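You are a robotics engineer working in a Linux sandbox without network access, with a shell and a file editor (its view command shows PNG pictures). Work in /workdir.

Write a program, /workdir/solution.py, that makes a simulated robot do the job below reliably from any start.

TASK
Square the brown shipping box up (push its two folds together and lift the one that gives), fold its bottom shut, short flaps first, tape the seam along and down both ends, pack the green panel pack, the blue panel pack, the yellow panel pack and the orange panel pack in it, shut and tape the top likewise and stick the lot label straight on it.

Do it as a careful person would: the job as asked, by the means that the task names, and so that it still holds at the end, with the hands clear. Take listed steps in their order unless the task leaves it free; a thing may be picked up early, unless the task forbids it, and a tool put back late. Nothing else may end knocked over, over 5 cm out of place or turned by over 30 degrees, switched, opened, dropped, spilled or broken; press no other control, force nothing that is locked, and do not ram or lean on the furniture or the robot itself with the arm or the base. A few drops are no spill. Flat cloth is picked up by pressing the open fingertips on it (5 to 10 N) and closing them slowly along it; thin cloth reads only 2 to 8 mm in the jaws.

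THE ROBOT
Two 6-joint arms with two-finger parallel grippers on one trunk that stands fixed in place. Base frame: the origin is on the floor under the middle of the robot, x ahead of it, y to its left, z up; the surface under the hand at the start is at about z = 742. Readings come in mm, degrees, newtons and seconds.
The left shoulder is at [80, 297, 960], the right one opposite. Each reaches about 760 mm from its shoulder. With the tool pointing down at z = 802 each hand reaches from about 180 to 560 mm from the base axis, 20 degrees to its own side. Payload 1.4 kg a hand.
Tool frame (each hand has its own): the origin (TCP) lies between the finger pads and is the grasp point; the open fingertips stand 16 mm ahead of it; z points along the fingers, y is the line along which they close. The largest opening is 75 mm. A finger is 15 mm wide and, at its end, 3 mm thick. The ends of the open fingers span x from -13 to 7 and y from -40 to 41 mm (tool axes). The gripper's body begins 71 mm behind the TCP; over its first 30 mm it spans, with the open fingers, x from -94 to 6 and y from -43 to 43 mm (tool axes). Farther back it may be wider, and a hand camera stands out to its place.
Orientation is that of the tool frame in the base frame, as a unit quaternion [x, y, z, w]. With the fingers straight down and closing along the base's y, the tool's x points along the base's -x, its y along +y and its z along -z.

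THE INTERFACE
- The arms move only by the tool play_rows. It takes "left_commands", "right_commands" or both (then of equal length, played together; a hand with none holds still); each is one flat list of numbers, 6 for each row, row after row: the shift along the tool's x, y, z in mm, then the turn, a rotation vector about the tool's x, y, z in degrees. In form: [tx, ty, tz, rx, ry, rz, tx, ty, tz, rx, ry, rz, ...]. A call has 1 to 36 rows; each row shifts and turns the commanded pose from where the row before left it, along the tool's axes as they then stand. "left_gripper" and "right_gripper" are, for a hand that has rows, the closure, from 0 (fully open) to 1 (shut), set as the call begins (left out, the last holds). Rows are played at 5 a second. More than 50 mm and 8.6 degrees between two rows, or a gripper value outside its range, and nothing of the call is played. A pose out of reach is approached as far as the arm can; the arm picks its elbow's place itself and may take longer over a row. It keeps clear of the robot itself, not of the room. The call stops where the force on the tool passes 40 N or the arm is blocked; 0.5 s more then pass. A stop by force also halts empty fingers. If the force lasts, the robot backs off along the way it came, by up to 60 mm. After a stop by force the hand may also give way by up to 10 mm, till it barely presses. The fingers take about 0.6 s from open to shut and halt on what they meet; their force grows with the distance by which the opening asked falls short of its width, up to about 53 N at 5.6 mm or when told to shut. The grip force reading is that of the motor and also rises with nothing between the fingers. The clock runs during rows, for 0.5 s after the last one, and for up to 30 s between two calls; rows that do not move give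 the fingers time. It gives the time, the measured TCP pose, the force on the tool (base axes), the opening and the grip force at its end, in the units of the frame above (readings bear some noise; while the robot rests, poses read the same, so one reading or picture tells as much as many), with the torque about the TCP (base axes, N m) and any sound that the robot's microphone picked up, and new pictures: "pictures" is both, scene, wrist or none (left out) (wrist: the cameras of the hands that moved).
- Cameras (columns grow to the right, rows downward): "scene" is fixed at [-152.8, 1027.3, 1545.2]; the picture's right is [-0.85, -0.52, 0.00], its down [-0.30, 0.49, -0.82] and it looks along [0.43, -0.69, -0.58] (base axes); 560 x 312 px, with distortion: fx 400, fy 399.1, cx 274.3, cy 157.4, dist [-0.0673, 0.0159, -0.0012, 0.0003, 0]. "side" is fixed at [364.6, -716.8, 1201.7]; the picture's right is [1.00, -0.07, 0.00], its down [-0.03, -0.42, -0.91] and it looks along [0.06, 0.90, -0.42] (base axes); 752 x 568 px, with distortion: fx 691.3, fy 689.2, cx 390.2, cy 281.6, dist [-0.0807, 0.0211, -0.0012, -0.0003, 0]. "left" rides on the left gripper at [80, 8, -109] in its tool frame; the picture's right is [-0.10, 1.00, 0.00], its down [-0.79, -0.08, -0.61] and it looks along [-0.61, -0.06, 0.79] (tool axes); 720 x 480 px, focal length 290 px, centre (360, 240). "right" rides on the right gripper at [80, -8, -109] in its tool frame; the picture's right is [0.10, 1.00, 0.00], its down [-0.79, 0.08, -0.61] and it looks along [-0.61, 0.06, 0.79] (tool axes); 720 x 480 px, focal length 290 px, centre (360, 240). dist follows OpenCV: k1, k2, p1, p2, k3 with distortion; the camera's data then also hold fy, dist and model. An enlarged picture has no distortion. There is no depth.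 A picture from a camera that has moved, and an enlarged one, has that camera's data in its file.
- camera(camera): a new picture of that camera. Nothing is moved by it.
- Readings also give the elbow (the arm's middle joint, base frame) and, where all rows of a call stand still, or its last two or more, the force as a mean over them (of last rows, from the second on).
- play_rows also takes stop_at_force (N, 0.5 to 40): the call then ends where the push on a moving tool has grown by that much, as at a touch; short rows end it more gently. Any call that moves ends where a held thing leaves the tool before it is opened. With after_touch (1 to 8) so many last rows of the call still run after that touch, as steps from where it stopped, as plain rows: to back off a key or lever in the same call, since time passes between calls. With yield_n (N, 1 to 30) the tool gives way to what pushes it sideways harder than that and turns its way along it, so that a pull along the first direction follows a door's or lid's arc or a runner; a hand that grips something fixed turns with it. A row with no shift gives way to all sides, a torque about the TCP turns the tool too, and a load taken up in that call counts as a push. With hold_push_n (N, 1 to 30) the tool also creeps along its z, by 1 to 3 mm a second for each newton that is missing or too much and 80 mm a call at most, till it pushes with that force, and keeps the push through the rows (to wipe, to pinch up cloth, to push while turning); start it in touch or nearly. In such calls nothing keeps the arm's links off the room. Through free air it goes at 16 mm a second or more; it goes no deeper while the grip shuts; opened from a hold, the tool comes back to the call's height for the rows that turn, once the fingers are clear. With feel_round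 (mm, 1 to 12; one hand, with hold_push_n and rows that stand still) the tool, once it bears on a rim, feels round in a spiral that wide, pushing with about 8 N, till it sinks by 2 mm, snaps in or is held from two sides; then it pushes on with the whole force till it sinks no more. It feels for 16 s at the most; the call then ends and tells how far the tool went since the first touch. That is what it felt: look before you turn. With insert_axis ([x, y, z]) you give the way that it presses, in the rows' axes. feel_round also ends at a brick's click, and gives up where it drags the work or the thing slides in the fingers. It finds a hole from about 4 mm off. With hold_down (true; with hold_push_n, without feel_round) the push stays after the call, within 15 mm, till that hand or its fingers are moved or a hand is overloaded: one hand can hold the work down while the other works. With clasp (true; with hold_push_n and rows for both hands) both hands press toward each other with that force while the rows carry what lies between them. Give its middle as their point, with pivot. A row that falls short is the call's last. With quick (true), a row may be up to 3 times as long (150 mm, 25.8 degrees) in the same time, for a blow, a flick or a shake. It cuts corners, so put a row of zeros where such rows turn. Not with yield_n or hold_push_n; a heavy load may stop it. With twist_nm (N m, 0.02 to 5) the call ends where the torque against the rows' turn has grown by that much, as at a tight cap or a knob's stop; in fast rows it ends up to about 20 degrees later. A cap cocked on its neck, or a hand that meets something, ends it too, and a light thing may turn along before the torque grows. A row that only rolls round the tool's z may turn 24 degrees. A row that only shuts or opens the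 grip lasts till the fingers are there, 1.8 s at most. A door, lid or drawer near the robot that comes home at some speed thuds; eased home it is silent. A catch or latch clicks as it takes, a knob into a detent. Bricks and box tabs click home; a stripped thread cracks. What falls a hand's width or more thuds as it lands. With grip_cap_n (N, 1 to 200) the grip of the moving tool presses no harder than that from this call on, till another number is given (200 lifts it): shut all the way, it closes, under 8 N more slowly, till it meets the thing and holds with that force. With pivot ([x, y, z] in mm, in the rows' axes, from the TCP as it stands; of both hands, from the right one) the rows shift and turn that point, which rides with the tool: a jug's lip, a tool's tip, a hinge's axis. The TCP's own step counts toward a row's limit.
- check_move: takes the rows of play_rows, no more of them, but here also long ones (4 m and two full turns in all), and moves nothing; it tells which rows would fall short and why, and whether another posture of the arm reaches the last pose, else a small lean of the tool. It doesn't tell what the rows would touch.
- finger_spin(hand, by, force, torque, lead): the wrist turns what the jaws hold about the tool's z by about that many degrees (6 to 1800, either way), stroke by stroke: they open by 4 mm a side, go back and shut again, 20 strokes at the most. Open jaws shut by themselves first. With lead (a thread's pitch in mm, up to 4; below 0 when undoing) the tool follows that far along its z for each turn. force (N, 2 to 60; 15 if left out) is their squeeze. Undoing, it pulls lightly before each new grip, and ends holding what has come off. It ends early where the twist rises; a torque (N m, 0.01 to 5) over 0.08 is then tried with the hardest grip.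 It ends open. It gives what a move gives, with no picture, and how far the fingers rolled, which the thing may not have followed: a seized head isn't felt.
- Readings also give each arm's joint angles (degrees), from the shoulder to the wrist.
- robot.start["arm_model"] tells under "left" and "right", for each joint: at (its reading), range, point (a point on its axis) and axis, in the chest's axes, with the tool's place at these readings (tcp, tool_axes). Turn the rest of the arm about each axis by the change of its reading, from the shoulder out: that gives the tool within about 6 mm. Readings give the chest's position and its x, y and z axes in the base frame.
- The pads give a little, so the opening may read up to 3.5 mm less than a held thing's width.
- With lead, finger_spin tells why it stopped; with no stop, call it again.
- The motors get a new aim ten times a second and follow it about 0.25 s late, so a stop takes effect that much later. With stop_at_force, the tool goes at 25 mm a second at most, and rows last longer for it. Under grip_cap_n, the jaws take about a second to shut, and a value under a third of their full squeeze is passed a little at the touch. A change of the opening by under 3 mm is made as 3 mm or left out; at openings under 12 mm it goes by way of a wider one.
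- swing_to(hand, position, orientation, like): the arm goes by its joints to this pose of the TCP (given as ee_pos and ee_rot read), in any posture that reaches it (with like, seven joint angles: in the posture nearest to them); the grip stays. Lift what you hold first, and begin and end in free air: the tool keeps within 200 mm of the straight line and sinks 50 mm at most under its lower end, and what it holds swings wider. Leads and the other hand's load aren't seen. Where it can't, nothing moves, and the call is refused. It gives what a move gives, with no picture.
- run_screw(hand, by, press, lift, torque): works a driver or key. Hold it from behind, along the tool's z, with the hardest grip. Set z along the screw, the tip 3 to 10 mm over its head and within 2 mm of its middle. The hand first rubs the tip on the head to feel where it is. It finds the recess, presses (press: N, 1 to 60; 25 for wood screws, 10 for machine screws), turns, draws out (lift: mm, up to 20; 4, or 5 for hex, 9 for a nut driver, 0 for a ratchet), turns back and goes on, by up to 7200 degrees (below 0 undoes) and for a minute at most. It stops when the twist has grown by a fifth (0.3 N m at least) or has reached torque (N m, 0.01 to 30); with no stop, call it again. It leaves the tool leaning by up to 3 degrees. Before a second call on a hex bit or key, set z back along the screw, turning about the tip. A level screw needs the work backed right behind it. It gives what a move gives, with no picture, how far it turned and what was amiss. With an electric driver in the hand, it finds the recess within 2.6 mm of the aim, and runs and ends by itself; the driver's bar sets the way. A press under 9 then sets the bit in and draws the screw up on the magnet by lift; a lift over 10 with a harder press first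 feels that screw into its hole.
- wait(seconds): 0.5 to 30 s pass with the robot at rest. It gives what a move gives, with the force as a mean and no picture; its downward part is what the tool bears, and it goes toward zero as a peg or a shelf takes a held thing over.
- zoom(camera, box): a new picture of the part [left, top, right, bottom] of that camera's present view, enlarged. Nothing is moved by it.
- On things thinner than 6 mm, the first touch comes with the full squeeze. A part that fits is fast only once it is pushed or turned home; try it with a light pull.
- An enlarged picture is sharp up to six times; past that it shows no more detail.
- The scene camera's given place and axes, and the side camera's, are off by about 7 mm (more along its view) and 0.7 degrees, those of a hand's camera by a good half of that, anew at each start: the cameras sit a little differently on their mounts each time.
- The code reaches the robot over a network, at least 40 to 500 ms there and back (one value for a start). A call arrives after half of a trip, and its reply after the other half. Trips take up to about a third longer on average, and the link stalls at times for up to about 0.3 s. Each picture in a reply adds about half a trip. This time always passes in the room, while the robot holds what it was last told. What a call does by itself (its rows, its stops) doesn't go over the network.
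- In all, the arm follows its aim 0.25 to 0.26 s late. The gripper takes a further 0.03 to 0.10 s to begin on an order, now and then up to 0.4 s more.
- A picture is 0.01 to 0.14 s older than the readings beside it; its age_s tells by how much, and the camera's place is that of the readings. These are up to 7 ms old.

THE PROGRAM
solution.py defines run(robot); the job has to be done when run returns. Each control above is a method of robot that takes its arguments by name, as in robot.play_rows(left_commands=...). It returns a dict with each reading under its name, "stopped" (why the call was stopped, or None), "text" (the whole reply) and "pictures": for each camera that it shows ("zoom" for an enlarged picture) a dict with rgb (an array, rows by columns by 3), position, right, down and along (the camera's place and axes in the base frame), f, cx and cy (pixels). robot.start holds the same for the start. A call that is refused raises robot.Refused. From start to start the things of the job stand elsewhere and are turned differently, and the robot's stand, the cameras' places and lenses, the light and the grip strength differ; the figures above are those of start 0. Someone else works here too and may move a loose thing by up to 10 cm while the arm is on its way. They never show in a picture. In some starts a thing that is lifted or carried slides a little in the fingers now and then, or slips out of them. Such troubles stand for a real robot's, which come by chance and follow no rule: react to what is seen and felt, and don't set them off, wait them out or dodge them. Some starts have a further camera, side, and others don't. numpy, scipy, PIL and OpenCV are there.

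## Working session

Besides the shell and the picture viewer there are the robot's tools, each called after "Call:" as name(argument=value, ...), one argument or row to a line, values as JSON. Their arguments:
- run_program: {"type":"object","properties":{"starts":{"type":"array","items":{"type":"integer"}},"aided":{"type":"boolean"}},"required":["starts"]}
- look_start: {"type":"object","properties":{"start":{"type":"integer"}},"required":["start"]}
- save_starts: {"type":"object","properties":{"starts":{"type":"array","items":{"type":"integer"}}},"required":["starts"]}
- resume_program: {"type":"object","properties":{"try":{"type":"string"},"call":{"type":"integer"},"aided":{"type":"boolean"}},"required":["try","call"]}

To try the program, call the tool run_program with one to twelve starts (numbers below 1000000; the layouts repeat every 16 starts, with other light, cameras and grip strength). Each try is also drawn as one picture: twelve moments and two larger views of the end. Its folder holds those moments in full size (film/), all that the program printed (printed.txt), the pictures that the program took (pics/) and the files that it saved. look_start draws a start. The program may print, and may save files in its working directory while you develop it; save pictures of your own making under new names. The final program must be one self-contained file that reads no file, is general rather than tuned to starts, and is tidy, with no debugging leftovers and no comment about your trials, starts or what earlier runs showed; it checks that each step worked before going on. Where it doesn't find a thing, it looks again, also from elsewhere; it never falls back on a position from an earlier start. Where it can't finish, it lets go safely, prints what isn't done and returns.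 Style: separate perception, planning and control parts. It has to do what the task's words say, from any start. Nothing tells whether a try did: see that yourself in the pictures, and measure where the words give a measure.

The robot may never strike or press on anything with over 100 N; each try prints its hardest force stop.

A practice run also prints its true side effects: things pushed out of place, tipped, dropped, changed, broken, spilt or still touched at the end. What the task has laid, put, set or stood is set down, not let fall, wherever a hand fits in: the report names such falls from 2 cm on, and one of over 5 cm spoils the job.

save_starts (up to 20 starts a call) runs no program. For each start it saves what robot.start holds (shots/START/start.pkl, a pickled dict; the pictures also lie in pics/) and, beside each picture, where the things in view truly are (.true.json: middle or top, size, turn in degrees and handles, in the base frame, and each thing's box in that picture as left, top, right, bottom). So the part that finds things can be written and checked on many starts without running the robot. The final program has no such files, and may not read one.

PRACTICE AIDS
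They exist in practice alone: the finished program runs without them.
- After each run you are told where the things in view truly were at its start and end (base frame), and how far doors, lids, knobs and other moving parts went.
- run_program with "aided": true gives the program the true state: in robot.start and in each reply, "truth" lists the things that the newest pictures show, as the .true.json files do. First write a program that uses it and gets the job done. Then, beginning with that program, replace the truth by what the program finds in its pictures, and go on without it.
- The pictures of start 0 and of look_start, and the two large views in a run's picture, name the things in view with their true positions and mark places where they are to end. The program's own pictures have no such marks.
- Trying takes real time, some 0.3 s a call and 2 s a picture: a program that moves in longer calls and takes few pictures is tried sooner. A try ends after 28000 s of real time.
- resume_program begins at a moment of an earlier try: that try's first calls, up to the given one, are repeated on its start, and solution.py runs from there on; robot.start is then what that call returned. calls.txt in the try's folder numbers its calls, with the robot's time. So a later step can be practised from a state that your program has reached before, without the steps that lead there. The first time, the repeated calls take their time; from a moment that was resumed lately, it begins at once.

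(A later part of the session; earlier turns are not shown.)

Call:
run_program(
  starts=[33,34,35,36,37,38,39,40],
  aided=true,
)

```text
start 33: the program ran to its end; ended at 430 s after 240 calls; force stops 0; side effects: none; picture: runs/067_start33/film.png
truly, at the start (base frame, mm): brown shipping box middle [466.0, 70.0, 744.0], turned -109.0 degrees; green panel pack middle [342.0, 334.0, 760.0], turned -118.0 degrees; brown shipping box inside top [424.0, 84.0, 820.0], turned -109.0 degrees; blue panel pack middle [492.0, 295.0, 760.0], turned -14.0 degrees; yellow panel pack middle [259.0, -202.0, 761.0], turned 96.0 degrees; orange panel pack middle [400.0, -230.0, 760.0], turned 170.0 degrees; lot label middle [507.0, 411.0, 815.0], turned -90.0 degrees; brown shipping box back bottom flap middle [333.0, -43.0, 753.0], turned to 0.0 degrees (shut 90.0, open 0.0); brown shipping box right bottom flap middle [325.0, -77.0, 746.0], turned to -0.0 degrees (shut 90.0, open 0.0); brown shipping box back wall middle [417.0, -72.0, 753.0], turned to 178.0 degrees (shut 90.0, open 0.0); brown shipping box front bottom flap middle [382.0, 99.0, 744.0], turned to 0.0 degrees (shut 90.0, open 0.0); brown shipping box left bottom flap middle [398.0, 131.0, 750.0], turned to 0.0 degrees (shut 90.0, open 0.0); brown shipping box back top flap middle [501.0, -101.0, 753.0], turned to 0.0 degrees (shut 90.0, open 0.0); brown shipping box left wall middle [478.0, 103.0, 750.0], turned to 2.0 degrees (shut 90.0, open 0.0); brown shipping box front top flap middle [550.0, 40.0, 744.0], turned to 0.0 degrees (shut 90.0, open 0.0); brown shipping box left top flap middle [558.0, 75.0, 750.0], turned to 0.0 degrees (shut 90.0, open 0.0)
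truly, at the end (base frame, mm): brown shipping box middle [210.0, -51.0, 866.0], turned -83.0 degrees; green panel pack middle [342.0, 334.0, 760.0], turned -118.0 degrees; brown shipping box inside top [286.0, -42.0, 912.0], turned -83.0 degrees; blue panel pack middle [556.0, 282.0, 761.0], turned -92.0 degrees; yellow panel pack middle [259.0, -202.0, 761.0], turned 96.0 degrees; orange panel pack middle [390.0, -221.0, 760.0], turned 173.0 degrees; lot label middle [507.0, 411.0, 815.0], turned -90.0 degrees; brown shipping box right bottom flap middle [297.0, -118.0, 913.0], turned to 91.9 degrees (shut 90.0, open 0.0); brown shipping box right wall middle [300.0, -156.0, 867.0], turned to 87.4 degrees (shut 90.0, open 0.0); brown shipping box front bottom flap middle [208.0, -51.0, 955.0], turned to -1.2 degrees (shut 90.0, open 0.0); brown shipping box left wall middle [274.0, 66.0, 867.0], turned to 87.4 degrees (shut 90.0, open 0.0); brown shipping box left bottom flap middle [276.0, 28.0, 913.0], turned to 92.1 degrees (shut 90.0, open 0.0); brown shipping box back bottom flap middle [363.0, -39.0, 957.0], turned to -0.8 degrees (shut 90.0, open 0.0); brown shipping box right top flap middle [301.0, -155.0, 783.0], turned to 0.7 degrees (shut 90.0, open 0.0); brown shipping box back wall middle [364.0, -39.0, 868.0], turned to 92.6 degrees (shut 90.0, open 0.0); brown shipping box left top flap middle [275.0, 66.0, 783.0], turned to 0.0 degrees (shut 90.0, open 0.0)
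truly, parts that move: brown shipping box back bottom flap turns from 90 (shut) to 0 (open) degrees: 0 at the start, -1.1 to 0.6 on the way, -0.8 at the end; brown shipping box right bottom flap turns from 90 (shut) to 0 (open) degrees: -0 at the start, -0.1 to 169.9 on the way, 91.9 at the end; brown shipping box back wall turns from 90 (shut) to 0 (open) degrees: 178 at the start, 45 to 178 on the way, 92.6 at the end; brown shipping box front bottom flap turns from 90 (shut) to 0 (open) degrees: 0 at the start, -1.2 to 0 on the way, -1.2 at the end; brown shipping box left bottom flap turns from 90 (shut) to 0 (open) degrees: 0 at the start, 0 to 170 on the way, 92.1 at the end; brown shipping box back top flap turns from 90 (shut) to 0 (open) degrees: 0 at the start, -0.5 to 0.4 on the way, -0.4 at the end; brown shipping box left wall turns from 90 (shut) to 0 (open) degrees: 2 at the start, 2 to 135 on the way, 87.4 at the end; brown shipping box front top flap turns from 90 (shut) to 0 (open) degrees: 0 at the start, 0 to 1.1 on the way, 0.7 at the end
[50] Trying again: a move was stopped in row 7 (right hand): the held thing left the tool.
[106] Trying again: the box has moved.
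[119] Trying again: a move was stopped in row 7 (right hand): the held thing left the tool.
[240] EXC step 3 Failure('the box is not to be seen')
[240] ['persist:1633', 'fold_bottom:1990', 'let_flaps_go:1978', 'see_box:1716', 'find:1701']

start 34: the program ran to its end; ended at 607 s after 292 calls; force stops 0; side effects: none; picture: runs/067_start34/film.png
truly, at the start (base frame, mm): brown shipping box middle [399.0, 56.0, 744.0], turned -103.0 degrees; green panel pack middle [497.0, 432.0, 760.0], turned 100.0 degrees; brown shipping box inside top [356.0, 66.0, 820.0], turned -103.0 degrees; blue panel pack middle [545.0, 254.0, 761.0], turned -108.0 degrees; yellow panel pack middle [317.0, -274.0, 760.0], turned -14.0 degrees; orange panel pack middle [473.0, -274.0, 760.0], turned -161.0 degrees; lot label middle [390.0, 314.0, 815.0], turned -93.0 degrees; brown shipping box back wall middle [365.0, -91.0, 753.0], turned to 178.0 degrees (shut 90.0, open 0.0); brown shipping box back bottom flap middle [279.0, -70.0, 753.0], turned to 0.0 degrees (shut 90.0, open 0.0); brown shipping box right bottom flap middle [275.0, -106.0, 746.0], turned to -0.0 degrees (shut 90.0, open 0.0); label feeder middle [428.0, 312.0, 777.0], turned -93.0 degrees; brown shipping box back top flap middle [452.0, -111.0, 753.0], turned to 0.0 degrees (shut 90.0, open 0.0); brown shipping box left bottom flap middle [324.0, 109.0, 750.0], turned to 0.0 degrees (shut 90.0, open 0.0); brown shipping box front bottom flap middle [312.0, 76.0, 744.0], turned to 0.0 degrees (shut 90.0, open 0.0); brown shipping box left wall middle [407.0, 90.0, 750.0], turned to 2.0 degrees (shut 90.0, open 0.0); brown shipping box front top flap middle [486.0, 35.0, 744.0], turned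 to 0.0 degrees (shut 90.0, open 0.0)
truly, at the end (base frame, mm): brown shipping box middle [295.0, -47.0, 868.0], turned -98.0 degrees; green panel pack middle [497.0, 432.0, 760.0], turned 100.0 degrees; brown shipping box inside top [371.0, -57.0, 913.0], turned -98.0 degrees; blue panel pack middle [545.0, 254.0, 761.0], turned -108.0 degrees; yellow panel pack middle [310.0, -296.0, 760.0], turned -9.0 degrees; orange panel pack middle [477.0, -541.0, 760.0], turned -165.0 degrees; lot label middle [390.0, 314.0, 815.0], turned -93.0 degrees; brown shipping box right bottom flap middle [362.0, -134.0, 914.0], turned to 92.4 degrees (shut 90.0, open 0.0); brown shipping box left bottom flap middle [379.0, 13.0, 914.0], turned to 92.4 degrees (shut 90.0, open 0.0); brown shipping box front bottom flap middle [333.0, -52.0, 919.0], turned to 90.3 degrees (shut 90.0, open 0.0); brown shipping box right wall middle [356.0, -171.0, 868.0], turned to 87.4 degrees (shut 90.0, open 0.0); brown shipping box back bottom flap middle [409.0, -69.0, 919.0], turned to 90.4 degrees (shut 90.0, open 0.0); brown shipping box left wall middle [386.0, 51.0, 868.0], turned to 87.4 degrees (shut 90.0, open 0.0); brown shipping box back wall middle [446.0, -74.0, 868.0], turned to 92.6 degrees (shut 90.0, open 0.0); brown shipping box right top flap middle [356.0, -171.0, 784.0], turned to 0.1 degrees (shut 90.0, open 0.0); brown shipping box left top flap middle [386.0, 50.0, 784.0], turned to 1.3 degrees (shut 90.0, open 0.0)
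truly, parts that move: brown shipping box back wall turns from 90 (shut) to 0 (open) degrees: 178 at the start, 45 to 178 on the way, 92.6 at the end; brown shipping box back bottom flap turns from 90 (shut) to 0 (open) degrees: 0 at the start, 0 to 90.4 on the way, 90.4 at the end; brown shipping box right bottom flap turns from 90 (shut) to 0 (open) degrees: -0 at the start, -0 to 169.6 on the way, 92.4 at the end; brown shipping box back top flap turns from 90 (shut) to 0 (open) degrees: 0 at the start, 0 to 1.9 on the way, 1.5 at the end; brown shipping box left bottom flap turns from 90 (shut) to 0 (open) degrees: 0 at the start, 0 to 170 on the way, 92.4 at the end; brown shipping box front bottom flap turns from 90 (shut) to 0 (open) degrees: 0 at the start, 0 to 90.4 on the way, 90.3 at the end; brown shipping box left wall turns from 90 (shut) to 0 (open) degrees: 2 at the start, 2 to 135 on the way, 87.4 at the end; brown shipping box front top flap turns from 90 (shut) to 0 (open) degrees: 0 at the start, 0 to 0.6 on the way, 0.5 at the end
[87] Trying again: the box has moved.
[108] Trying again: the box has moved.
[290] Trying again: there is no room or reach to turn the box over.
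[291] Trying again: there is no room or reach to turn the box over.
[292] EXC step 5 Setback('there is no room or reach to turn the box over')
[292] ['persist:1633', 'flip:1949', 'move_box:1928', 'w:2219', 'need:1217']

start 35: the program ran to its end; ended at 226 s after 116 calls; force stops 0; side effects: none; picture: runs/067_start35/film.png
truly, at the start (base frame, mm): brown shipping box middle [343.0, -61.0, 744.0], turned -76.0 degrees; green panel pack middle [283.0, 133.0, 760.0], turned -1.0 degrees; brown shipping box inside top [299.0, -72.0, 820.0], turned -76.0 degrees; blue panel pack middle [208.0, 236.0, 760.0], turned -90.0 degrees; yellow panel pack middle [233.0, -403.0, 761.0], turned -106.0 degrees; orange panel pack middle [482.0, -419.0, 760.0], turned -102.0 degrees; lot label middle [395.0, 248.0, 815.0], turned -85.0 degrees; brown shipping box left wall middle [334.0, -27.0, 750.0], turned to 2.0 degrees (shut 90.0, open 0.0); brown shipping box back bottom flap middle [293.0, -228.0, 753.0], turned to 0.0 degrees (shut 90.0, open 0.0); brown shipping box left top flap middle [416.0, -7.0, 750.0], turned to 0.0 degrees (shut 90.0, open 0.0); brown shipping box back wall middle [379.0, -207.0, 753.0], turned to 178.0 degrees (shut 90.0, open 0.0); brown shipping box right wall middle [388.0, -241.0, 746.0], turned to 2.0 degrees (shut 90.0, open 0.0); brown shipping box left bottom flap middle [252.0, -48.0, 750.0], turned to 0.0 degrees (shut 90.0, open 0.0); brown shipping box front top flap middle [429.0, -40.0, 744.0], turned to 0.0 degrees (shut 90.0, open 0.0); label feeder middle [433.0, 251.0, 777.0], turned -85.0 degrees; brown shipping box front bottom flap middle [256.0, -83.0, 744.0], turned to 0.0 degrees (shut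 90.0, open 0.0)
truly, at the end (base frame, mm): brown shipping box middle [343.0, -61.0, 744.0], turned -76.0 degrees; green panel pack middle [283.0, 133.0, 760.0], turned -1.0 degrees; brown shipping box inside top [299.0, -72.0, 820.0], turned -76.0 degrees; blue panel pack middle [208.0, 236.0, 760.0], turned -90.0 degrees; yellow panel pack middle [233.0, -403.0, 761.0], turned -106.0 degrees; orange panel pack middle [482.0, -419.0, 760.0], turned -102.0 degrees; lot label middle [395.0, 248.0, 815.0], turned -85.0 degrees; brown shipping box front bottom flap middle [256.0, -83.0, 744.0], turned to 0.0 degrees (shut 90.0, open 0.0); brown shipping box back bottom flap middle [293.0, -228.0, 753.0], turned to 0.0 degrees (shut 90.0, open 0.0); brown shipping box left bottom flap middle [252.0, -48.0, 750.0], turned to 0.0 degrees (shut 90.0, open 0.0); brown shipping box back wall middle [379.0, -207.0, 753.0], turned to 178.0 degrees (shut 90.0, open 0.0); brown shipping box left wall middle [334.0, -27.0, 750.0], turned to 2.0 degrees (shut 90.0, open 0.0); brown shipping box right wall middle [388.0, -241.0, 746.0], turned to 2.0 degrees (shut 90.0, open 0.0); label feeder middle [433.0, 251.0, 777.0], turned -85.0 degrees; brown shipping box left top flap middle [416.0, -7.0, 750.0], turned to 0.0 degrees (shut 90.0, open 0.0); brown shipping box front top flap middle [429.0, -40.0, 744.0], turned to 0.0 degrees (shut 90.0, open 0.0)
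truly, parts that move: brown shipping box left wall turns from 90 (shut) to 0 (open) degrees: 2 at the start, 2 to 2 on the way, 2 at the end; brown shipping box back bottom flap turns from 90 (shut) to 0 (open) degrees: 0 at the start, 0 to 0 on the way, 0 at the end; brown shipping box left top flap turns from 90 (shut) to 0 (open) degrees: 0 at the start, 0 to 0 on the way, 0 at the end; brown shipping box back wall turns from 90 (shut) to 0 (open) degrees: 178 at the start, 178 to 178 on the way, 178 at the end; brown shipping box right wall turns from 90 (shut) to 0 (open) degrees: 2 at the start, 2 to 2 on the way, 2 at the end; brown shipping box left bottom flap turns from 90 (shut) to 0 (open) degrees: 0 at the start, 0 to 0 on the way, 0 at the end; brown shipping box front top flap turns from 90 (shut) to 0 (open) degrees: 0 at the start, 0 to 0 on the way, 0 at the end; brown shipping box front bottom flap turns from 90 (shut) to 0 (open) degrees: 0 at the start, 0 to 0 on the way, 0 at the end
[38] Trying again: there is no room or reach to work on the box.
[77] Trying again: there is no room or reach to work on the box.
[116] EXC step 0 Setback('there is no room or reach to work on the box')
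[116] ['persist:1633', 'survey:1829', 'work_spot:1343', 'w:2219', 'need:1217']

start 36: the program ran to its end; ended at 227 s after 114 calls; force stops 0; side effects: none; picture: runs/067_start36/film.png
truly, at the start (base frame, mm): brown shipping box middle [442.0, -61.0, 744.0], turned -100.0 degrees; green panel pack middle [276.0, 236.0, 760.0], turned 158.0 degrees; brown shipping box inside top [398.0, -53.0, 820.0], turned -100.0 degrees; blue panel pack middle [307.0, 132.0, 761.0], turned 107.0 degrees; yellow panel pack middle [411.0, -356.0, 761.0], turned -177.0 degrees; orange panel pack middle [556.0, -378.0, 761.0], turned -34.0 degrees; lot label middle [433.0, 298.0, 815.0], turned -97.0 degrees; brown shipping box left bottom flap middle [365.0, -12.0, 750.0], turned to 0.0 degrees (shut 90.0, open 0.0); brown shipping box back bottom flap middle [328.0, -193.0, 753.0], turned to 0.0 degrees (shut 90.0, open 0.0); brown shipping box front bottom flap middle [355.0, -45.0, 744.0], turned to 0.0 degrees (shut 90.0, open 0.0); brown shipping box right bottom flap middle [326.0, -228.0, 746.0], turned to -0.0 degrees (shut 90.0, open 0.0); brown shipping box left wall middle [448.0, -26.0, 750.0], turned to 2.0 degrees (shut 90.0, open 0.0); brown shipping box back wall middle [416.0, -209.0, 753.0], turned to 178.0 degrees (shut 90.0, open 0.0); label feeder middle [471.0, 294.0, 777.0], turned -97.0 degrees; brown shipping box left top flap middle [532.0, -41.0, 750.0], turned to 0.0 degrees (shut 90.0, open 0.0); brown shipping box back top flap middle [503.0, -224.0, 753.0], turned to 0.0 degrees (shut 90.0, open 0.0)
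truly, at the end (base frame, mm): brown shipping box middle [455.0, -35.0, 744.0], turned -93.0 degrees; green panel pack middle [276.0, 236.0, 760.0], turned 158.0 degrees; brown shipping box inside top [411.0, -33.0, 820.0], turned -93.0 degrees; blue panel pack middle [307.0, 132.0, 761.0], turned 107.0 degrees; yellow panel pack middle [421.0, -418.0, 760.0], turned 162.0 degrees; orange panel pack middle [556.0, -378.0, 761.0], turned -34.0 degrees; lot label middle [433.0, 298.0, 815.0], turned -97.0 degrees; brown shipping box back bottom flap middle [366.0, -41.0, 897.0], turned to 0.0 degrees (shut 90.0, open 0.0); brown shipping box back wall middle [455.0, -45.0, 897.0], turned to 93.9 degrees (shut 90.0, open 0.0); brown shipping box left bottom flap middle [376.0, 76.0, 821.0], turned to 0.0 degrees (shut 90.0, open 0.0); brown shipping box right bottom flap middle [364.0, -147.0, 820.0], turned to 0.0 degrees (shut 90.0, open 0.0); brown shipping box left wall middle [461.0, 71.0, 821.0], turned to 86.1 degrees (shut 90.0, open 0.0); brown shipping box right wall middle [449.0, -152.0, 820.0], turned to 86.1 degrees (shut 90.0, open 0.0); brown shipping box back top flap middle [543.0, -50.0, 897.0], turned to -0.0 degrees (shut 90.0, open 0.0); brown shipping box right top flap middle [534.0, -157.0, 820.0], turned to -0.0 degrees (shut 90.0, open 0.0); brown shipping box left top flap middle [546.0, 67.0, 821.0], turned to -0.0 degrees (shut 90.0, open 0.0)
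truly, parts that move: brown shipping box left bottom flap turns from 90 (shut) to 0 (open) degrees: 0 at the start, 0 to 0 on the way, 0 at the end; brown shipping box back bottom flap turns from 90 (shut) to 0 (open) degrees: 0 at the start, 0 to 0 on the way, 0 at the end; brown shipping box front bottom flap turns from 90 (shut) to 0 (open) degrees: 0 at the start, 0 to 0.4 on the way, 0.4 at the end; brown shipping box right bottom flap turns from 90 (shut) to 0 (open) degrees: -0 at the start, -0 to -0 on the way, 0 at the end; brown shipping box left wall turns from 90 (shut) to 0 (open) degrees: 2 at the start, 2 to 135 on the way, 86.1 at the end; brown shipping box back wall turns from 90 (shut) to 0 (open) degrees: 178 at the start, 45 to 178 on the way, 93.9 at the end; brown shipping box left top flap turns from 90 (shut) to 0 (open) degrees: 0 at the start, 0 to 0 on the way, -0 at the end; brown shipping box back top flap turns from 90 (shut) to 0 (open) degrees: 0 at the start, 0 to 0 on the way, -0 at the end
[94] Trying again: there is no room or reach to stand the box up.
[104] Trying again: there is no room or reach to stand the box up.
[114] EXC step 2 Setback('there is no room or reach to stand the box up')
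[114] ['persist:1633', 'stand_up:1924', 'move_box:1928', 'w:2219', 'need:1217']

start 37: the program ran to its end; ended at 323 s after 177 calls; force stops 0; side effects: none; picture: runs/067_start37/film.png
truly, at the start (base frame, mm): brown shipping box middle [485.0, 28.0, 744.0], turned -90.0 degrees; green panel pack middle [349.0, 305.0, 760.0], turned 62.0 degrees; brown shipping box inside top [441.0, 28.0, 820.0], turned -90.0 degrees; blue panel pack middle [552.0, 241.0, 760.0], turned -32.0 degrees; yellow panel pack middle [434.0, -283.0, 761.0], turned 116.0 degrees; orange panel pack middle [535.0, -287.0, 760.0], turned 172.0 degrees; lot label middle [458.0, 355.0, 815.0], turned -66.0 degrees; brown shipping box back bottom flap middle [397.0, -122.0, 753.0], turned to 0.0 degrees (shut 90.0, open 0.0); brown shipping box right bottom flap middle [401.0, -157.0, 746.0], turned to -0.0 degrees (shut 90.0, open 0.0); brown shipping box front bottom flap middle [397.0, 28.0, 744.0], turned to 0.0 degrees (shut 90.0, open 0.0); brown shipping box left bottom flap middle [400.0, 63.0, 750.0], turned to 0.0 degrees (shut 90.0, open 0.0); brown shipping box back wall middle [486.0, -122.0, 753.0], turned to 178.0 degrees (shut 90.0, open 0.0); brown shipping box right wall middle [486.0, -157.0, 746.0], turned to 2.0 degrees (shut 90.0, open 0.0); label feeder middle [493.0, 371.0, 777.0], turned -66.0 degrees; brown shipping box left wall middle [485.0, 63.0, 750.0], turned to 2.0 degrees (shut 90.0, open 0.0); brown shipping box back top flap middle [575.0, -121.0, 753.0], turned to 0.0 degrees (shut 90.0, open 0.0)
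truly, at the end (base frame, mm): brown shipping box middle [261.0, -48.0, 866.0], turned -84.0 degrees; green panel pack middle [349.0, 305.0, 760.0], turned 62.0 degrees; brown shipping box inside top [337.0, -40.0, 912.0], turned -84.0 degrees; blue panel pack middle [552.0, 242.0, 760.0], turned -31.0 degrees; yellow panel pack middle [343.0, -282.0, 761.0], turned 94.0 degrees; orange panel pack middle [381.0, -381.0, 760.0], turned 166.0 degrees; lot label middle [458.0, 355.0, 815.0], turned -66.0 degrees; brown shipping box right bottom flap middle [347.0, -116.0, 913.0], turned to 91.5 degrees (shut 90.0, open 0.0); brown shipping box right wall middle [350.0, -154.0, 867.0], turned to 87.4 degrees (shut 90.0, open 0.0); brown shipping box front bottom flap middle [260.0, -48.0, 955.0], turned to -0.8 degrees (shut 90.0, open 0.0); brown shipping box left wall middle [327.0, 68.0, 867.0], turned to 87.4 degrees (shut 90.0, open 0.0); brown shipping box left bottom flap middle [328.0, 30.0, 913.0], turned to 92.0 degrees (shut 90.0, open 0.0); brown shipping box right top flap middle [351.0, -154.0, 783.0], turned to -0.0 degrees (shut 90.0, open 0.0); brown shipping box back bottom flap middle [413.0, -38.0, 957.0], turned to 0.5 degrees (shut 90.0, open 0.0); brown shipping box left top flap middle [328.0, 68.0, 783.0], turned to -0.0 degrees (shut 90.0, open 0.0); brown shipping box back wall middle [415.0, -38.0, 868.0], turned to 92.6 degrees (shut 90.0, open 0.0)
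truly, parts that move: brown shipping box back bottom flap turns from 90 (shut) to 0 (open) degrees: 0 at the start, 0 to 2.8 on the way, 0.5 at the end; brown shipping box right bottom flap turns from 90 (shut) to 0 (open) degrees: -0 at the start, -0 to 169.4 on the way, 91.5 at the end; brown shipping box front bottom flap turns from 90 (shut) to 0 (open) degrees: 0 at the start, -0.8 to 0 on the way, -0.8 at the end; brown shipping box left bottom flap turns from 90 (shut) to 0 (open) degrees: 0 at the start, 0 to 170.2 on the way, 92 at the end; brown shipping box back wall turns from 90 (shut) to 0 (open) degrees: 178 at the start, 45 to 178 on the way, 92.6 at the end; brown shipping box right wall turns from 90 (shut) to 0 (open) degrees: 2 at the start, 2 to 135 on the way, 87.4 at the end; brown shipping box left wall turns from 90 (shut) to 0 (open) degrees: 2 at the start, 2 to 135 on the way, 87.4 at the end; brown shipping box back top flap turns from 90 (shut) to 0 (open) degrees: 0 at the start, 0 to 1.3 on the way, 1.3 at the end
[177] EXC step 3 Failure('the box is not to be seen')
[177] ['persist:1633', 'fold_bottom:1990', 'let_flaps_go:1978', 'see_box:1716', 'find:1701']

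start 38: the program ran to its end; ended at 300 s after 147 calls; force stops 0; side effects: none; picture: runs/067_start38/film.png
truly, at the start (base frame, mm): brown shipping box middle [344.0, -63.0, 744.0], turned -85.0 degrees; green panel pack middle [477.0, 362.0, 760.0], turned -120.0 degrees; brown shipping box inside top [300.0, -67.0, 820.0], turned -85.0 degrees; blue panel pack middle [372.0, 193.0, 760.0], turned -23.0 degrees; yellow panel pack middle [390.0, -347.0, 760.0], turned 9.0 degrees; orange panel pack middle [517.0, -330.0, 761.0], turned -128.0 degrees; lot label middle [567.0, 248.0, 815.0], turned -66.0 degrees; brown shipping box back wall middle [357.0, -212.0, 753.0], turned to 178.0 degrees (shut 90.0, open 0.0); brown shipping box back bottom flap middle [268.0, -220.0, 753.0], turned to 0.0 degrees (shut 90.0, open 0.0); brown shipping box back top flap middle [445.0, -205.0, 753.0], turned to 0.0 degrees (shut 90.0, open 0.0); brown shipping box left wall middle [341.0, -28.0, 750.0], turned to 2.0 degrees (shut 90.0, open 0.0); brown shipping box left bottom flap middle [256.0, -35.0, 750.0], turned to 0.0 degrees (shut 90.0, open 0.0); brown shipping box front bottom flap middle [256.0, -71.0, 744.0], turned to 0.0 degrees (shut 90.0, open 0.0); brown shipping box front top flap middle [433.0, -55.0, 744.0], turned to 0.0 degrees (shut 90.0, open 0.0); brown shipping box left top flap middle [426.0, -21.0, 750.0], turned to 0.0 degrees (shut 90.0, open 0.0); red tape gun middle [453.0, -478.0, 769.0], turned -8.0 degrees
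truly, at the end (base frame, mm): brown shipping box middle [231.0, -45.0, 868.0], turned -86.0 degrees; green panel pack middle [477.0, 362.0, 760.0], turned -120.0 degrees; brown shipping box inside top [308.0, -40.0, 913.0], turned -86.0 degrees; blue panel pack middle [365.0, 199.0, 760.0], turned -22.0 degrees; yellow panel pack middle [390.0, -347.0, 760.0], turned 9.0 degrees; orange panel pack middle [517.0, -330.0, 761.0], turned -128.0 degrees; lot label middle [567.0, 248.0, 815.0], turned -66.0 degrees; brown shipping box front bottom flap middle [230.0, -45.0, 957.0], turned to -1.2 degrees (shut 90.0, open 0.0); brown shipping box back wall middle [385.0, -42.0, 868.0], turned to 92.6 degrees (shut 90.0, open 0.0); brown shipping box left wall middle [301.0, 68.0, 868.0], turned to 87.4 degrees (shut 90.0, open 0.0); brown shipping box left bottom flap middle [302.0, 30.0, 914.0], turned to 91.8 degrees (shut 90.0, open 0.0); brown shipping box back bottom flap middle [385.0, -42.0, 957.0], turned to -0.6 degrees (shut 90.0, open 0.0); brown shipping box right bottom flap middle [314.0, -117.0, 914.0], turned to 91.5 degrees (shut 90.0, open 0.0); brown shipping box left top flap middle [301.0, 68.0, 784.0], turned to 0.8 degrees (shut 90.0, open 0.0); brown shipping box back top flap middle [385.0, -42.0, 780.0], turned to -0.3 degrees (shut 90.0, open 0.0); brown shipping box right wall middle [315.0, -155.0, 868.0], turned to 87.4 degrees (shut 90.0, open 0.0)
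truly, parts that move: brown shipping box back wall turns from 90 (shut) to 0 (open) degrees: 178 at the start, 45 to 178 on the way, 92.6 at the end; brown shipping box back bottom flap turns from 90 (shut) to 0 (open) degrees: 0 at the start, -0.6 to 1.7 on the way, -0.6 at the end; brown shipping box back top flap turns from 90 (shut) to 0 (open) degrees: 0 at the start, -0.5 to 0.1 on the way, -0.3 at the end; brown shipping box left wall turns from 90 (shut) to 0 (open) degrees: 2 at the start, 2 to 135 on the way, 87.4 at the end; brown shipping box left bottom flap turns from 90 (shut) to 0 (open) degrees: 0 at the start, 0 to 170.1 on the way, 91.8 at the end; brown shipping box front bottom flap turns from 90 (shut) to 0 (open) degrees: 0 at the start, -1.2 to 0.6 on the way, -1.2 at the end; brown shipping box front top flap turns from 90 (shut) to 0 (open) degrees: 0 at the start, 0 to 0.6 on the way, 0.6 at the end; brown shipping box left top flap turns from 90 (shut) to 0 (open) degrees: 0 at the start, 0 to 0.8 on the way, 0.8 at the end
[50] Trying again: a move was stopped in row 7 (left hand): the held thing left the tool.
[51] Trying again: a move was stopped in row 1 (left hand): the held thing left the tool.
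[143] Trying again: no free way for the right arm.
[145] Trying again: no free way for the right arm.
[147] EXC step 4 Setback('no free way for the right arm')
[147] ['turn_box:1944', 'perform:1669', 'go:1661', 'travel:1594', 'find_route:1184']

start 39: the program ran to its end; ended at 323 s after 169 calls; force stops 0; side effects: none; picture: runs/067_start39/film.png
truly, at the start (base frame, mm): brown shipping box middle [363.0, -91.0, 744.0], turned -82.0 degrees; green panel pack middle [317.0, 171.0, 760.0], turned 103.0 degrees; brown shipping box inside top [319.0, -96.0, 820.0], turned -82.0 degrees; blue panel pack middle [550.0, 85.0, 760.0], turned -9.0 degrees; yellow panel pack middle [388.0, -400.0, 761.0], turned 53.0 degrees; orange panel pack middle [596.0, -414.0, 761.0], turned -40.0 degrees; lot label middle [493.0, 214.0, 815.0], turned -74.0 degrees; red tape gun middle [430.0, -578.0, 769.0], turned -22.0 degrees; brown shipping box right bottom flap middle [303.0, -285.0, 746.0], turned to -0.0 degrees (shut 90.0, open 0.0); label feeder middle [529.0, 224.0, 777.0], turned -74.0 degrees; brown shipping box right wall middle [387.0, -274.0, 746.0], turned to 2.0 degrees (shut 90.0, open 0.0); brown shipping box back bottom flap middle [294.0, -251.0, 753.0], turned to 0.0 degrees (shut 90.0, open 0.0); brown shipping box back wall middle [383.0, -239.0, 753.0], turned to 178.0 degrees (shut 90.0, open 0.0); brown shipping box right top flap middle [471.0, -263.0, 746.0], turned to -0.0 degrees (shut 90.0, open 0.0); brown shipping box back top flap middle [471.0, -228.0, 753.0], turned to 0.0 degrees (shut 90.0, open 0.0)
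truly, at the end (base frame, mm): brown shipping box middle [399.0, -45.0, 744.0], turned -99.0 degrees; green panel pack middle [326.0, 221.0, 760.0], turned 72.0 degrees; brown shipping box inside top [355.0, -38.0, 820.0], turned -99.0 degrees; blue panel pack middle [552.0, 91.0, 760.0], turned -13.0 degrees; yellow panel pack middle [401.0, -419.0, 761.0], turned 26.0 degrees; orange panel pack middle [596.0, -414.0, 761.0], turned -40.0 degrees; lot label middle [485.0, 222.0, 815.0], turned -79.0 degrees; brown shipping box back bottom flap middle [310.0, -39.0, 897.0], turned to 0.0 degrees (shut 90.0, open 0.0); brown shipping box back wall middle [398.0, -53.0, 897.0], turned to 93.1 degrees (shut 90.0, open 0.0); brown shipping box left bottom flap middle [332.0, 75.0, 821.0], turned to 0.0 degrees (shut 90.0, open 0.0); brown shipping box right bottom flap middle [297.0, -146.0, 820.0], turned to -0.0 degrees (shut 90.0, open 0.0); brown shipping box back top flap middle [485.0, -67.0, 897.0], turned to -0.4 degrees (shut 90.0, open 0.0); brown shipping box right wall middle [381.0, -159.0, 821.0], turned to 86.9 degrees (shut 90.0, open 0.0); brown shipping box left wall middle [416.0, 62.0, 821.0], turned to 86.9 degrees (shut 90.0, open 0.0); brown shipping box right top flap middle [465.0, -173.0, 820.0], turned to -0.0 degrees (shut 90.0, open 0.0); label feeder middle [522.0, 229.0, 777.0], turned -79.0 degrees
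truly, parts that move: brown shipping box right bottom flap turns from 90 (shut) to 0 (open) degrees: -0 at the start, -0 to -0 on the way, -0 at the end; brown shipping box right wall turns from 90 (shut) to 0 (open) degrees: 2 at the start, 2 to 135 on the way, 86.9 at the end; brown shipping box back bottom flap turns from 90 (shut) to 0 (open) degrees: 0 at the start, 0 to 0 on the way, 0 at the end; brown shipping box back wall turns from 90 (shut) to 0 (open) degrees: 178 at the start, 45 to 178 on the way, 93.1 at the end; brown shipping box right top flap turns from 90 (shut) to 0 (open) degrees: -0 at the start, -0 to -0 on the way, -0 at the end; brown shipping box back top flap turns from 90 (shut) to 0 (open) degrees: 0 at the start, -0.4 to 0 on the way, -0.4 at the end; brown shipping box front bottom flap turns from 90 (shut) to 0 (open) degrees: 0 at the start, 0 to 0.5 on the way, 0.5 at the end; brown shipping box front top flap turns from 90 (shut) to 0 (open) degrees: 0 at the start, 0 to 0 on the way, 0 at the end
[95] Trying again: the box has moved.
[161] Trying again: there is no room or reach to grip the blue pack.
[162] Trying again: there is no room or reach to grip the blue pack.
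[163] Trying again: there is no room or reach to grip the blue pack.
[164] Trying again: there is no room or reach to grip the blue pack.
[165] Trying again: there is no room or reach to grip the blue pack.
[166] Trying again: there is no room or reach to grip the blue pack.
[167] Trying again: there is no room or reach to grip the blue pack.
[168] Trying again: there is no room or reach to grip the blue pack.
[169] EXC step 2 Setback('there is no room or reach to grip the blue pack')
[169] ['take_pack:1836', 'take:1732', '<lambda>:1836', 'w:2219', 'need:1217']

start 40: the program ran to its end; ended at 296 s after 158 calls; force stops 0; side effects: none; picture: runs/067_start40/film.png
truly, at the start (base frame, mm): brown shipping box middle [437.0, -46.0, 744.0], turned -99.0 degrees; green panel pack middle [256.0, 231.0, 760.0], turned 21.0 degrees; brown shipping box inside top [393.0, -38.0, 820.0], turned -99.0 degrees; blue panel pack middle [530.0, 169.0, 760.0], turned -93.0 degrees; yellow panel pack middle [273.0, -317.0, 761.0], turned 0.0 degrees; orange panel pack middle [404.0, -338.0, 760.0], turned 6.0 degrees; lot label middle [460.0, 295.0, 815.0], turned -57.0 degrees; brown shipping box left bottom flap middle [359.0, 3.0, 750.0], turned to 0.0 degrees (shut 90.0, open 0.0); brown shipping box back bottom flap middle [325.0, -179.0, 753.0], turned to 0.0 degrees (shut 90.0, open 0.0); brown shipping box front bottom flap middle [349.0, -31.0, 744.0], turned to 0.0 degrees (shut 90.0, open 0.0); brown shipping box right bottom flap middle [324.0, -215.0, 746.0], turned to -0.0 degrees (shut 90.0, open 0.0); brown shipping box left wall middle [443.0, -11.0, 750.0], turned to 2.0 degrees (shut 90.0, open 0.0); brown shipping box back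 wall middle [413.0, -194.0, 753.0], turned to 178.0 degrees (shut 90.0, open 0.0); brown shipping box right wall middle [408.0, -228.0, 746.0], turned to 2.0 degrees (shut 90.0, open 0.0); label feeder middle [492.0, 315.0, 777.0], turned -57.0 degrees; brown shipping box left top flap middle [527.0, -24.0, 750.0], turned to 0.0 degrees (shut 90.0, open 0.0)
truly, at the end (base frame, mm): brown shipping box middle [228.0, -77.0, 868.0], turned -80.0 degrees; green panel pack middle [256.0, 231.0, 760.0], turned 21.0 degrees; brown shipping box inside top [303.0, -63.0, 913.0], turned -80.0 degrees; blue panel pack middle [530.0, 169.0, 760.0], turned -93.0 degrees; yellow panel pack middle [273.0, -317.0, 761.0], turned 0.0 degrees; orange panel pack middle [503.0, -400.0, 760.0], turned 33.0 degrees; lot label middle [460.0, 295.0, 815.0], turned -57.0 degrees; brown shipping box right bottom flap middle [319.0, -138.0, 914.0], turned to 92.1 degrees (shut 90.0, open 0.0); brown shipping box right wall middle [324.0, -176.0, 868.0], turned to 87.4 degrees (shut 90.0, open 0.0); brown shipping box front bottom flap middle [227.0, -77.0, 957.0], turned to -0.4 degrees (shut 90.0, open 0.0); brown shipping box back bottom flap middle [380.0, -55.0, 957.0], turned to 0.2 degrees (shut 90.0, open 0.0); brown shipping box left wall middle [284.0, 44.0, 868.0], turned to 87.4 degrees (shut 90.0, open 0.0); brown shipping box right top flap middle [324.0, -176.0, 784.0], turned to -0.0 degrees (shut 90.0, open 0.0); brown shipping box left bottom flap middle [289.0, 6.0, 914.0], turned to 92.0 degrees (shut 90.0, open 0.0); brown shipping box back wall middle [380.0, -55.0, 868.0], turned to 92.6 degrees (shut 90.0, open 0.0); brown shipping box front top flap middle [228.0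, -77.0, 780.0], turned to 0.4 degrees (shut 90.0, open 0.0)
truly, parts that move: brown shipping box left bottom flap turns from 90 (shut) to 0 (open) degrees: 0 at the start, 0 to 169.7 on the way, 92 at the end; brown shipping box back bottom flap turns from 90 (shut) to 0 (open) degrees: 0 at the start, 0 to 2.1 on the way, 0.2 at the end; brown shipping box front bottom flap turns from 90 (shut) to 0 (open) degrees: 0 at the start, -0.9 to 0 on the way, -0.4 at the end; brown shipping box right bottom flap turns from 90 (shut) to 0 (open) degrees: -0 at the start, -0 to 169.6 on the way, 92.1 at the end; brown shipping box left wall turns from 90 (shut) to 0 (open) degrees: 2 at the start, 2 to 135 on the way, 87.4 at the end; brown shipping box back wall turns from 90 (shut) to 0 (open) degrees: 178 at the start, 45 to 178 on the way, 92.6 at the end; brown shipping box right wall turns from 90 (shut) to 0 (open) degrees: 2 at the start, 2 to 135 on the way, 87.4 at the end; brown shipping box left top flap turns from 90 (shut) to 0 (open) degrees: 0 at the start, 0 to 0.2 on the way, 0.2 at the end
[158] EXC step 3 Failure('the box is not to be seen')
[158] ['persist:1633', 'fold_bottom:1990', 'let_flaps_go:1978', 'see_box:1716', 'find:1701']
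```

```bash
cd /workdir && python3 tools/tr.py 67 37 @2 170 -h; python3 tools/tr.py 67 34 @3 @3 -h
```

```text
83 168s square>see_box>watch_box    box(482,6,744)y-90 t0 w86 B0/-0/0/0 T0/-0/0/0
       see box [481.1  10.3 741. ] -90.1 [86.3] share 0.99 doubt 0.44
       STEP 2 stand it bottom up
       need stand the box up 14.43
       need grip the yellow pack 20.0
86 173s move_pack>take_pack>take    
       see yellow [ 432.3 -281.2  779.6] 115.6 [] share 1.0 doubt 1.21
91 182s move_pack>take_pack>take R  r[432,-282,828] F[1,0,-1] w45.5 
       need put the yellow aside 20.0
94 185s move_pack>set_down>check_load    
       conf [ 338.9 -279.6  833.1] 94.2 [] share 0.83 doubt 1.68 | load [ 4.9  0.3 -4.7] [  2.8  -0.  179.9]
101 192s make_room>move_pack>set_down    
       see yellow [ 340.5 -279.8  780. ] 94.3 [] share 1.0 doubt 1.16
106 210s move_box>perform>confirm_box    
       conf [486.    7.9 742.7] -93.3 [89.3] share 0.68 doubt 1.37
107 218s stand_up>move_box>perform LR  l[434,120,865] F[-1,0,1] w75.0 r[411,-168,862] F[0,1,1] w75.0 mid(410,-23,868)y-93 t90 w90 B0/-0/0/0 T0/-0/0/0
112 227s stand_up>see_box>watch_box    
       see box [410.5 -19.  917.6] -92.6 [ 0.7 -3.8 -4.1  0.  -1.6] share 0.96 doubt 0.99 | STEP 3 fold the bottom shut
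113 230s fold_bottom>go>travel L  l[416,130,975] F[0,-1,2] w0.0 mid(410,-23,868)y-93 t90 w90 B0/-0/0/0 T0/-0/2/0
115 239s fold_bottom>crease LR  l[412,79,888] F[-1,-3,1] w0.0 r[402,-112,893] F[-1,2,0] w0.0 mid(410,-22,868)y-93 t90 w90 B170/169/0/0 T0/-0/2/0
116 244s fold_bottom>crease LR  l[413,84,1021] F[-1,0,-2] w0.0 r[402,-124,1032] F[-2,1,-1] w0.0 mid(410,-22,868)y-93 t90 w90 B92/92/0/0 T0/-0/2/0
117 247s watch_box>go>travel L  l[354,70,1056] F[2,-1,2] w74.5 mid(410,-22,868)y-93 t90 w90 B92/92/0/0 T0/-0/1/0
120 250s fold_bottom>see_box>watch_box    
       see box [410.3 -18.  918.3] -92.7 [ 1.5 85.  85.   0.  -1.1] share 0.96 doubt 0.74
122 257s fold_long>go>travel R  r[307,-14,1002] F[2,1,2] w0.0 mid(382,-28,868)y-103 t90 w88 B92/92/-1/0 T0/-0/1/0
123 261s fold_bottom>fold_long LR  l[414,-7,956] F[2,1,1] w0.0 r[389,-33,984] F[0,-1,-1] w0.0 mid(334,-42,868)y-86 t89 w87 B92/92/-1/3 T0/-0/1/0
       ov left 47.41 | ov right 30.12
124 264s fold_bottom>fold_long LR  l[436,-6,960] F[1,4,17] w0.0 r[398,-26,959] F[-1,-1,11] w0.0 mid(342,-42,870)y-84 t91 w87 B92/92/-1/3 T0/-0/1/1
125 270s fold_bottom>let_flaps_go LR  l[447,56,1016] F[4,-1,1] w0.0 r[368,-92,1026] F[-1,-1,-1] w0.0 mid(338,-43,867)y-84 t89 w87 B92/92/-1/0 T0/-0/1/1
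127 274s watch_box>go>travel R  r[351,-104,1053] F[2,1,1] w74.8 mid(338,-43,867)y-84 t89 w87 B92/92/-1/0 T-0/-0/1/1
129 274s let_flaps_go>see_box>watch_box    
       see box NOT FOUND
153 298s see_box>find>look_around    
       see box NOT FOUND
208 389s stand_up>see_box>watch_box    mid(389,-63,868)y-99 t90 w89 B0/0/0/0 T1/0/0/0
       see box [388.4 -60.4 918.1] -98.6 [ 1.4 -5.1 -2.1  4.7 -2.5] share 0.94 doubt 0.89 | STEP 3 fold the bottom shut
211 402s fold_bottom>crease LR  l[403,36,887] F[-1,-3,1] w0.0 r[370,-162,887] F[1,3,-2] w0.0 mid(389,-63,868)y-99 t90 w89 B170/170/0/0 T1/0/0/0
212 406s fold_bottom>crease LR  l[405,42,1026] F[0,0,-1] w0.0 r[369,-167,1021] F[0,1,0] w0.0 mid(389,-63,868)y-99 t90 w89 B92/92/0/0 T1/0/0/0
216 413s fold_bottom>see_box>watch_box    
       see box [388.4 -60.  917.9] -98.7 [ 2.  85.  85.   1.8 -2.5] share 0.97 doubt 0.76
219 424s fold_bottom>fold_long LR  l[441,-57,985] F[5,-2,4] w0.0 r[342,-64,979] F[-6,0,4] w0.0 mid(386,-62,868)y-94 t90 w87 B92/92/37/25 T1/0/1/0
       ov left -9.55 | ov right -2.67
220 427s fold_bottom>fold_long LR  l[416,-54,939] F[2,-1,8] w0.0 r[365,-68,934] F[-1,0,8] w0.0 mid(388,-62,868)y-94 t90 w87 B92/92/90/90 T1/0/0/1
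221 433s fold_bottom>let_flaps_go LR  l[437,10,1018] F[-1,0,0] w0.0 r[340,-135,1014] F[0,0,-1] w0.0 mid(388,-62,868)y-94 t90 w87 B92/92/48/48 T1/0/0/1
225 438s let_flaps_go>see_box>watch_box    
       see box [386.3 -62.2 919.5] -93.7 [ 1.4 79.5 76.2 53.5 46.3] share 0.92 doubt 1.04
       STEP 4 tape the bottom
       need turn the box 12.17
```

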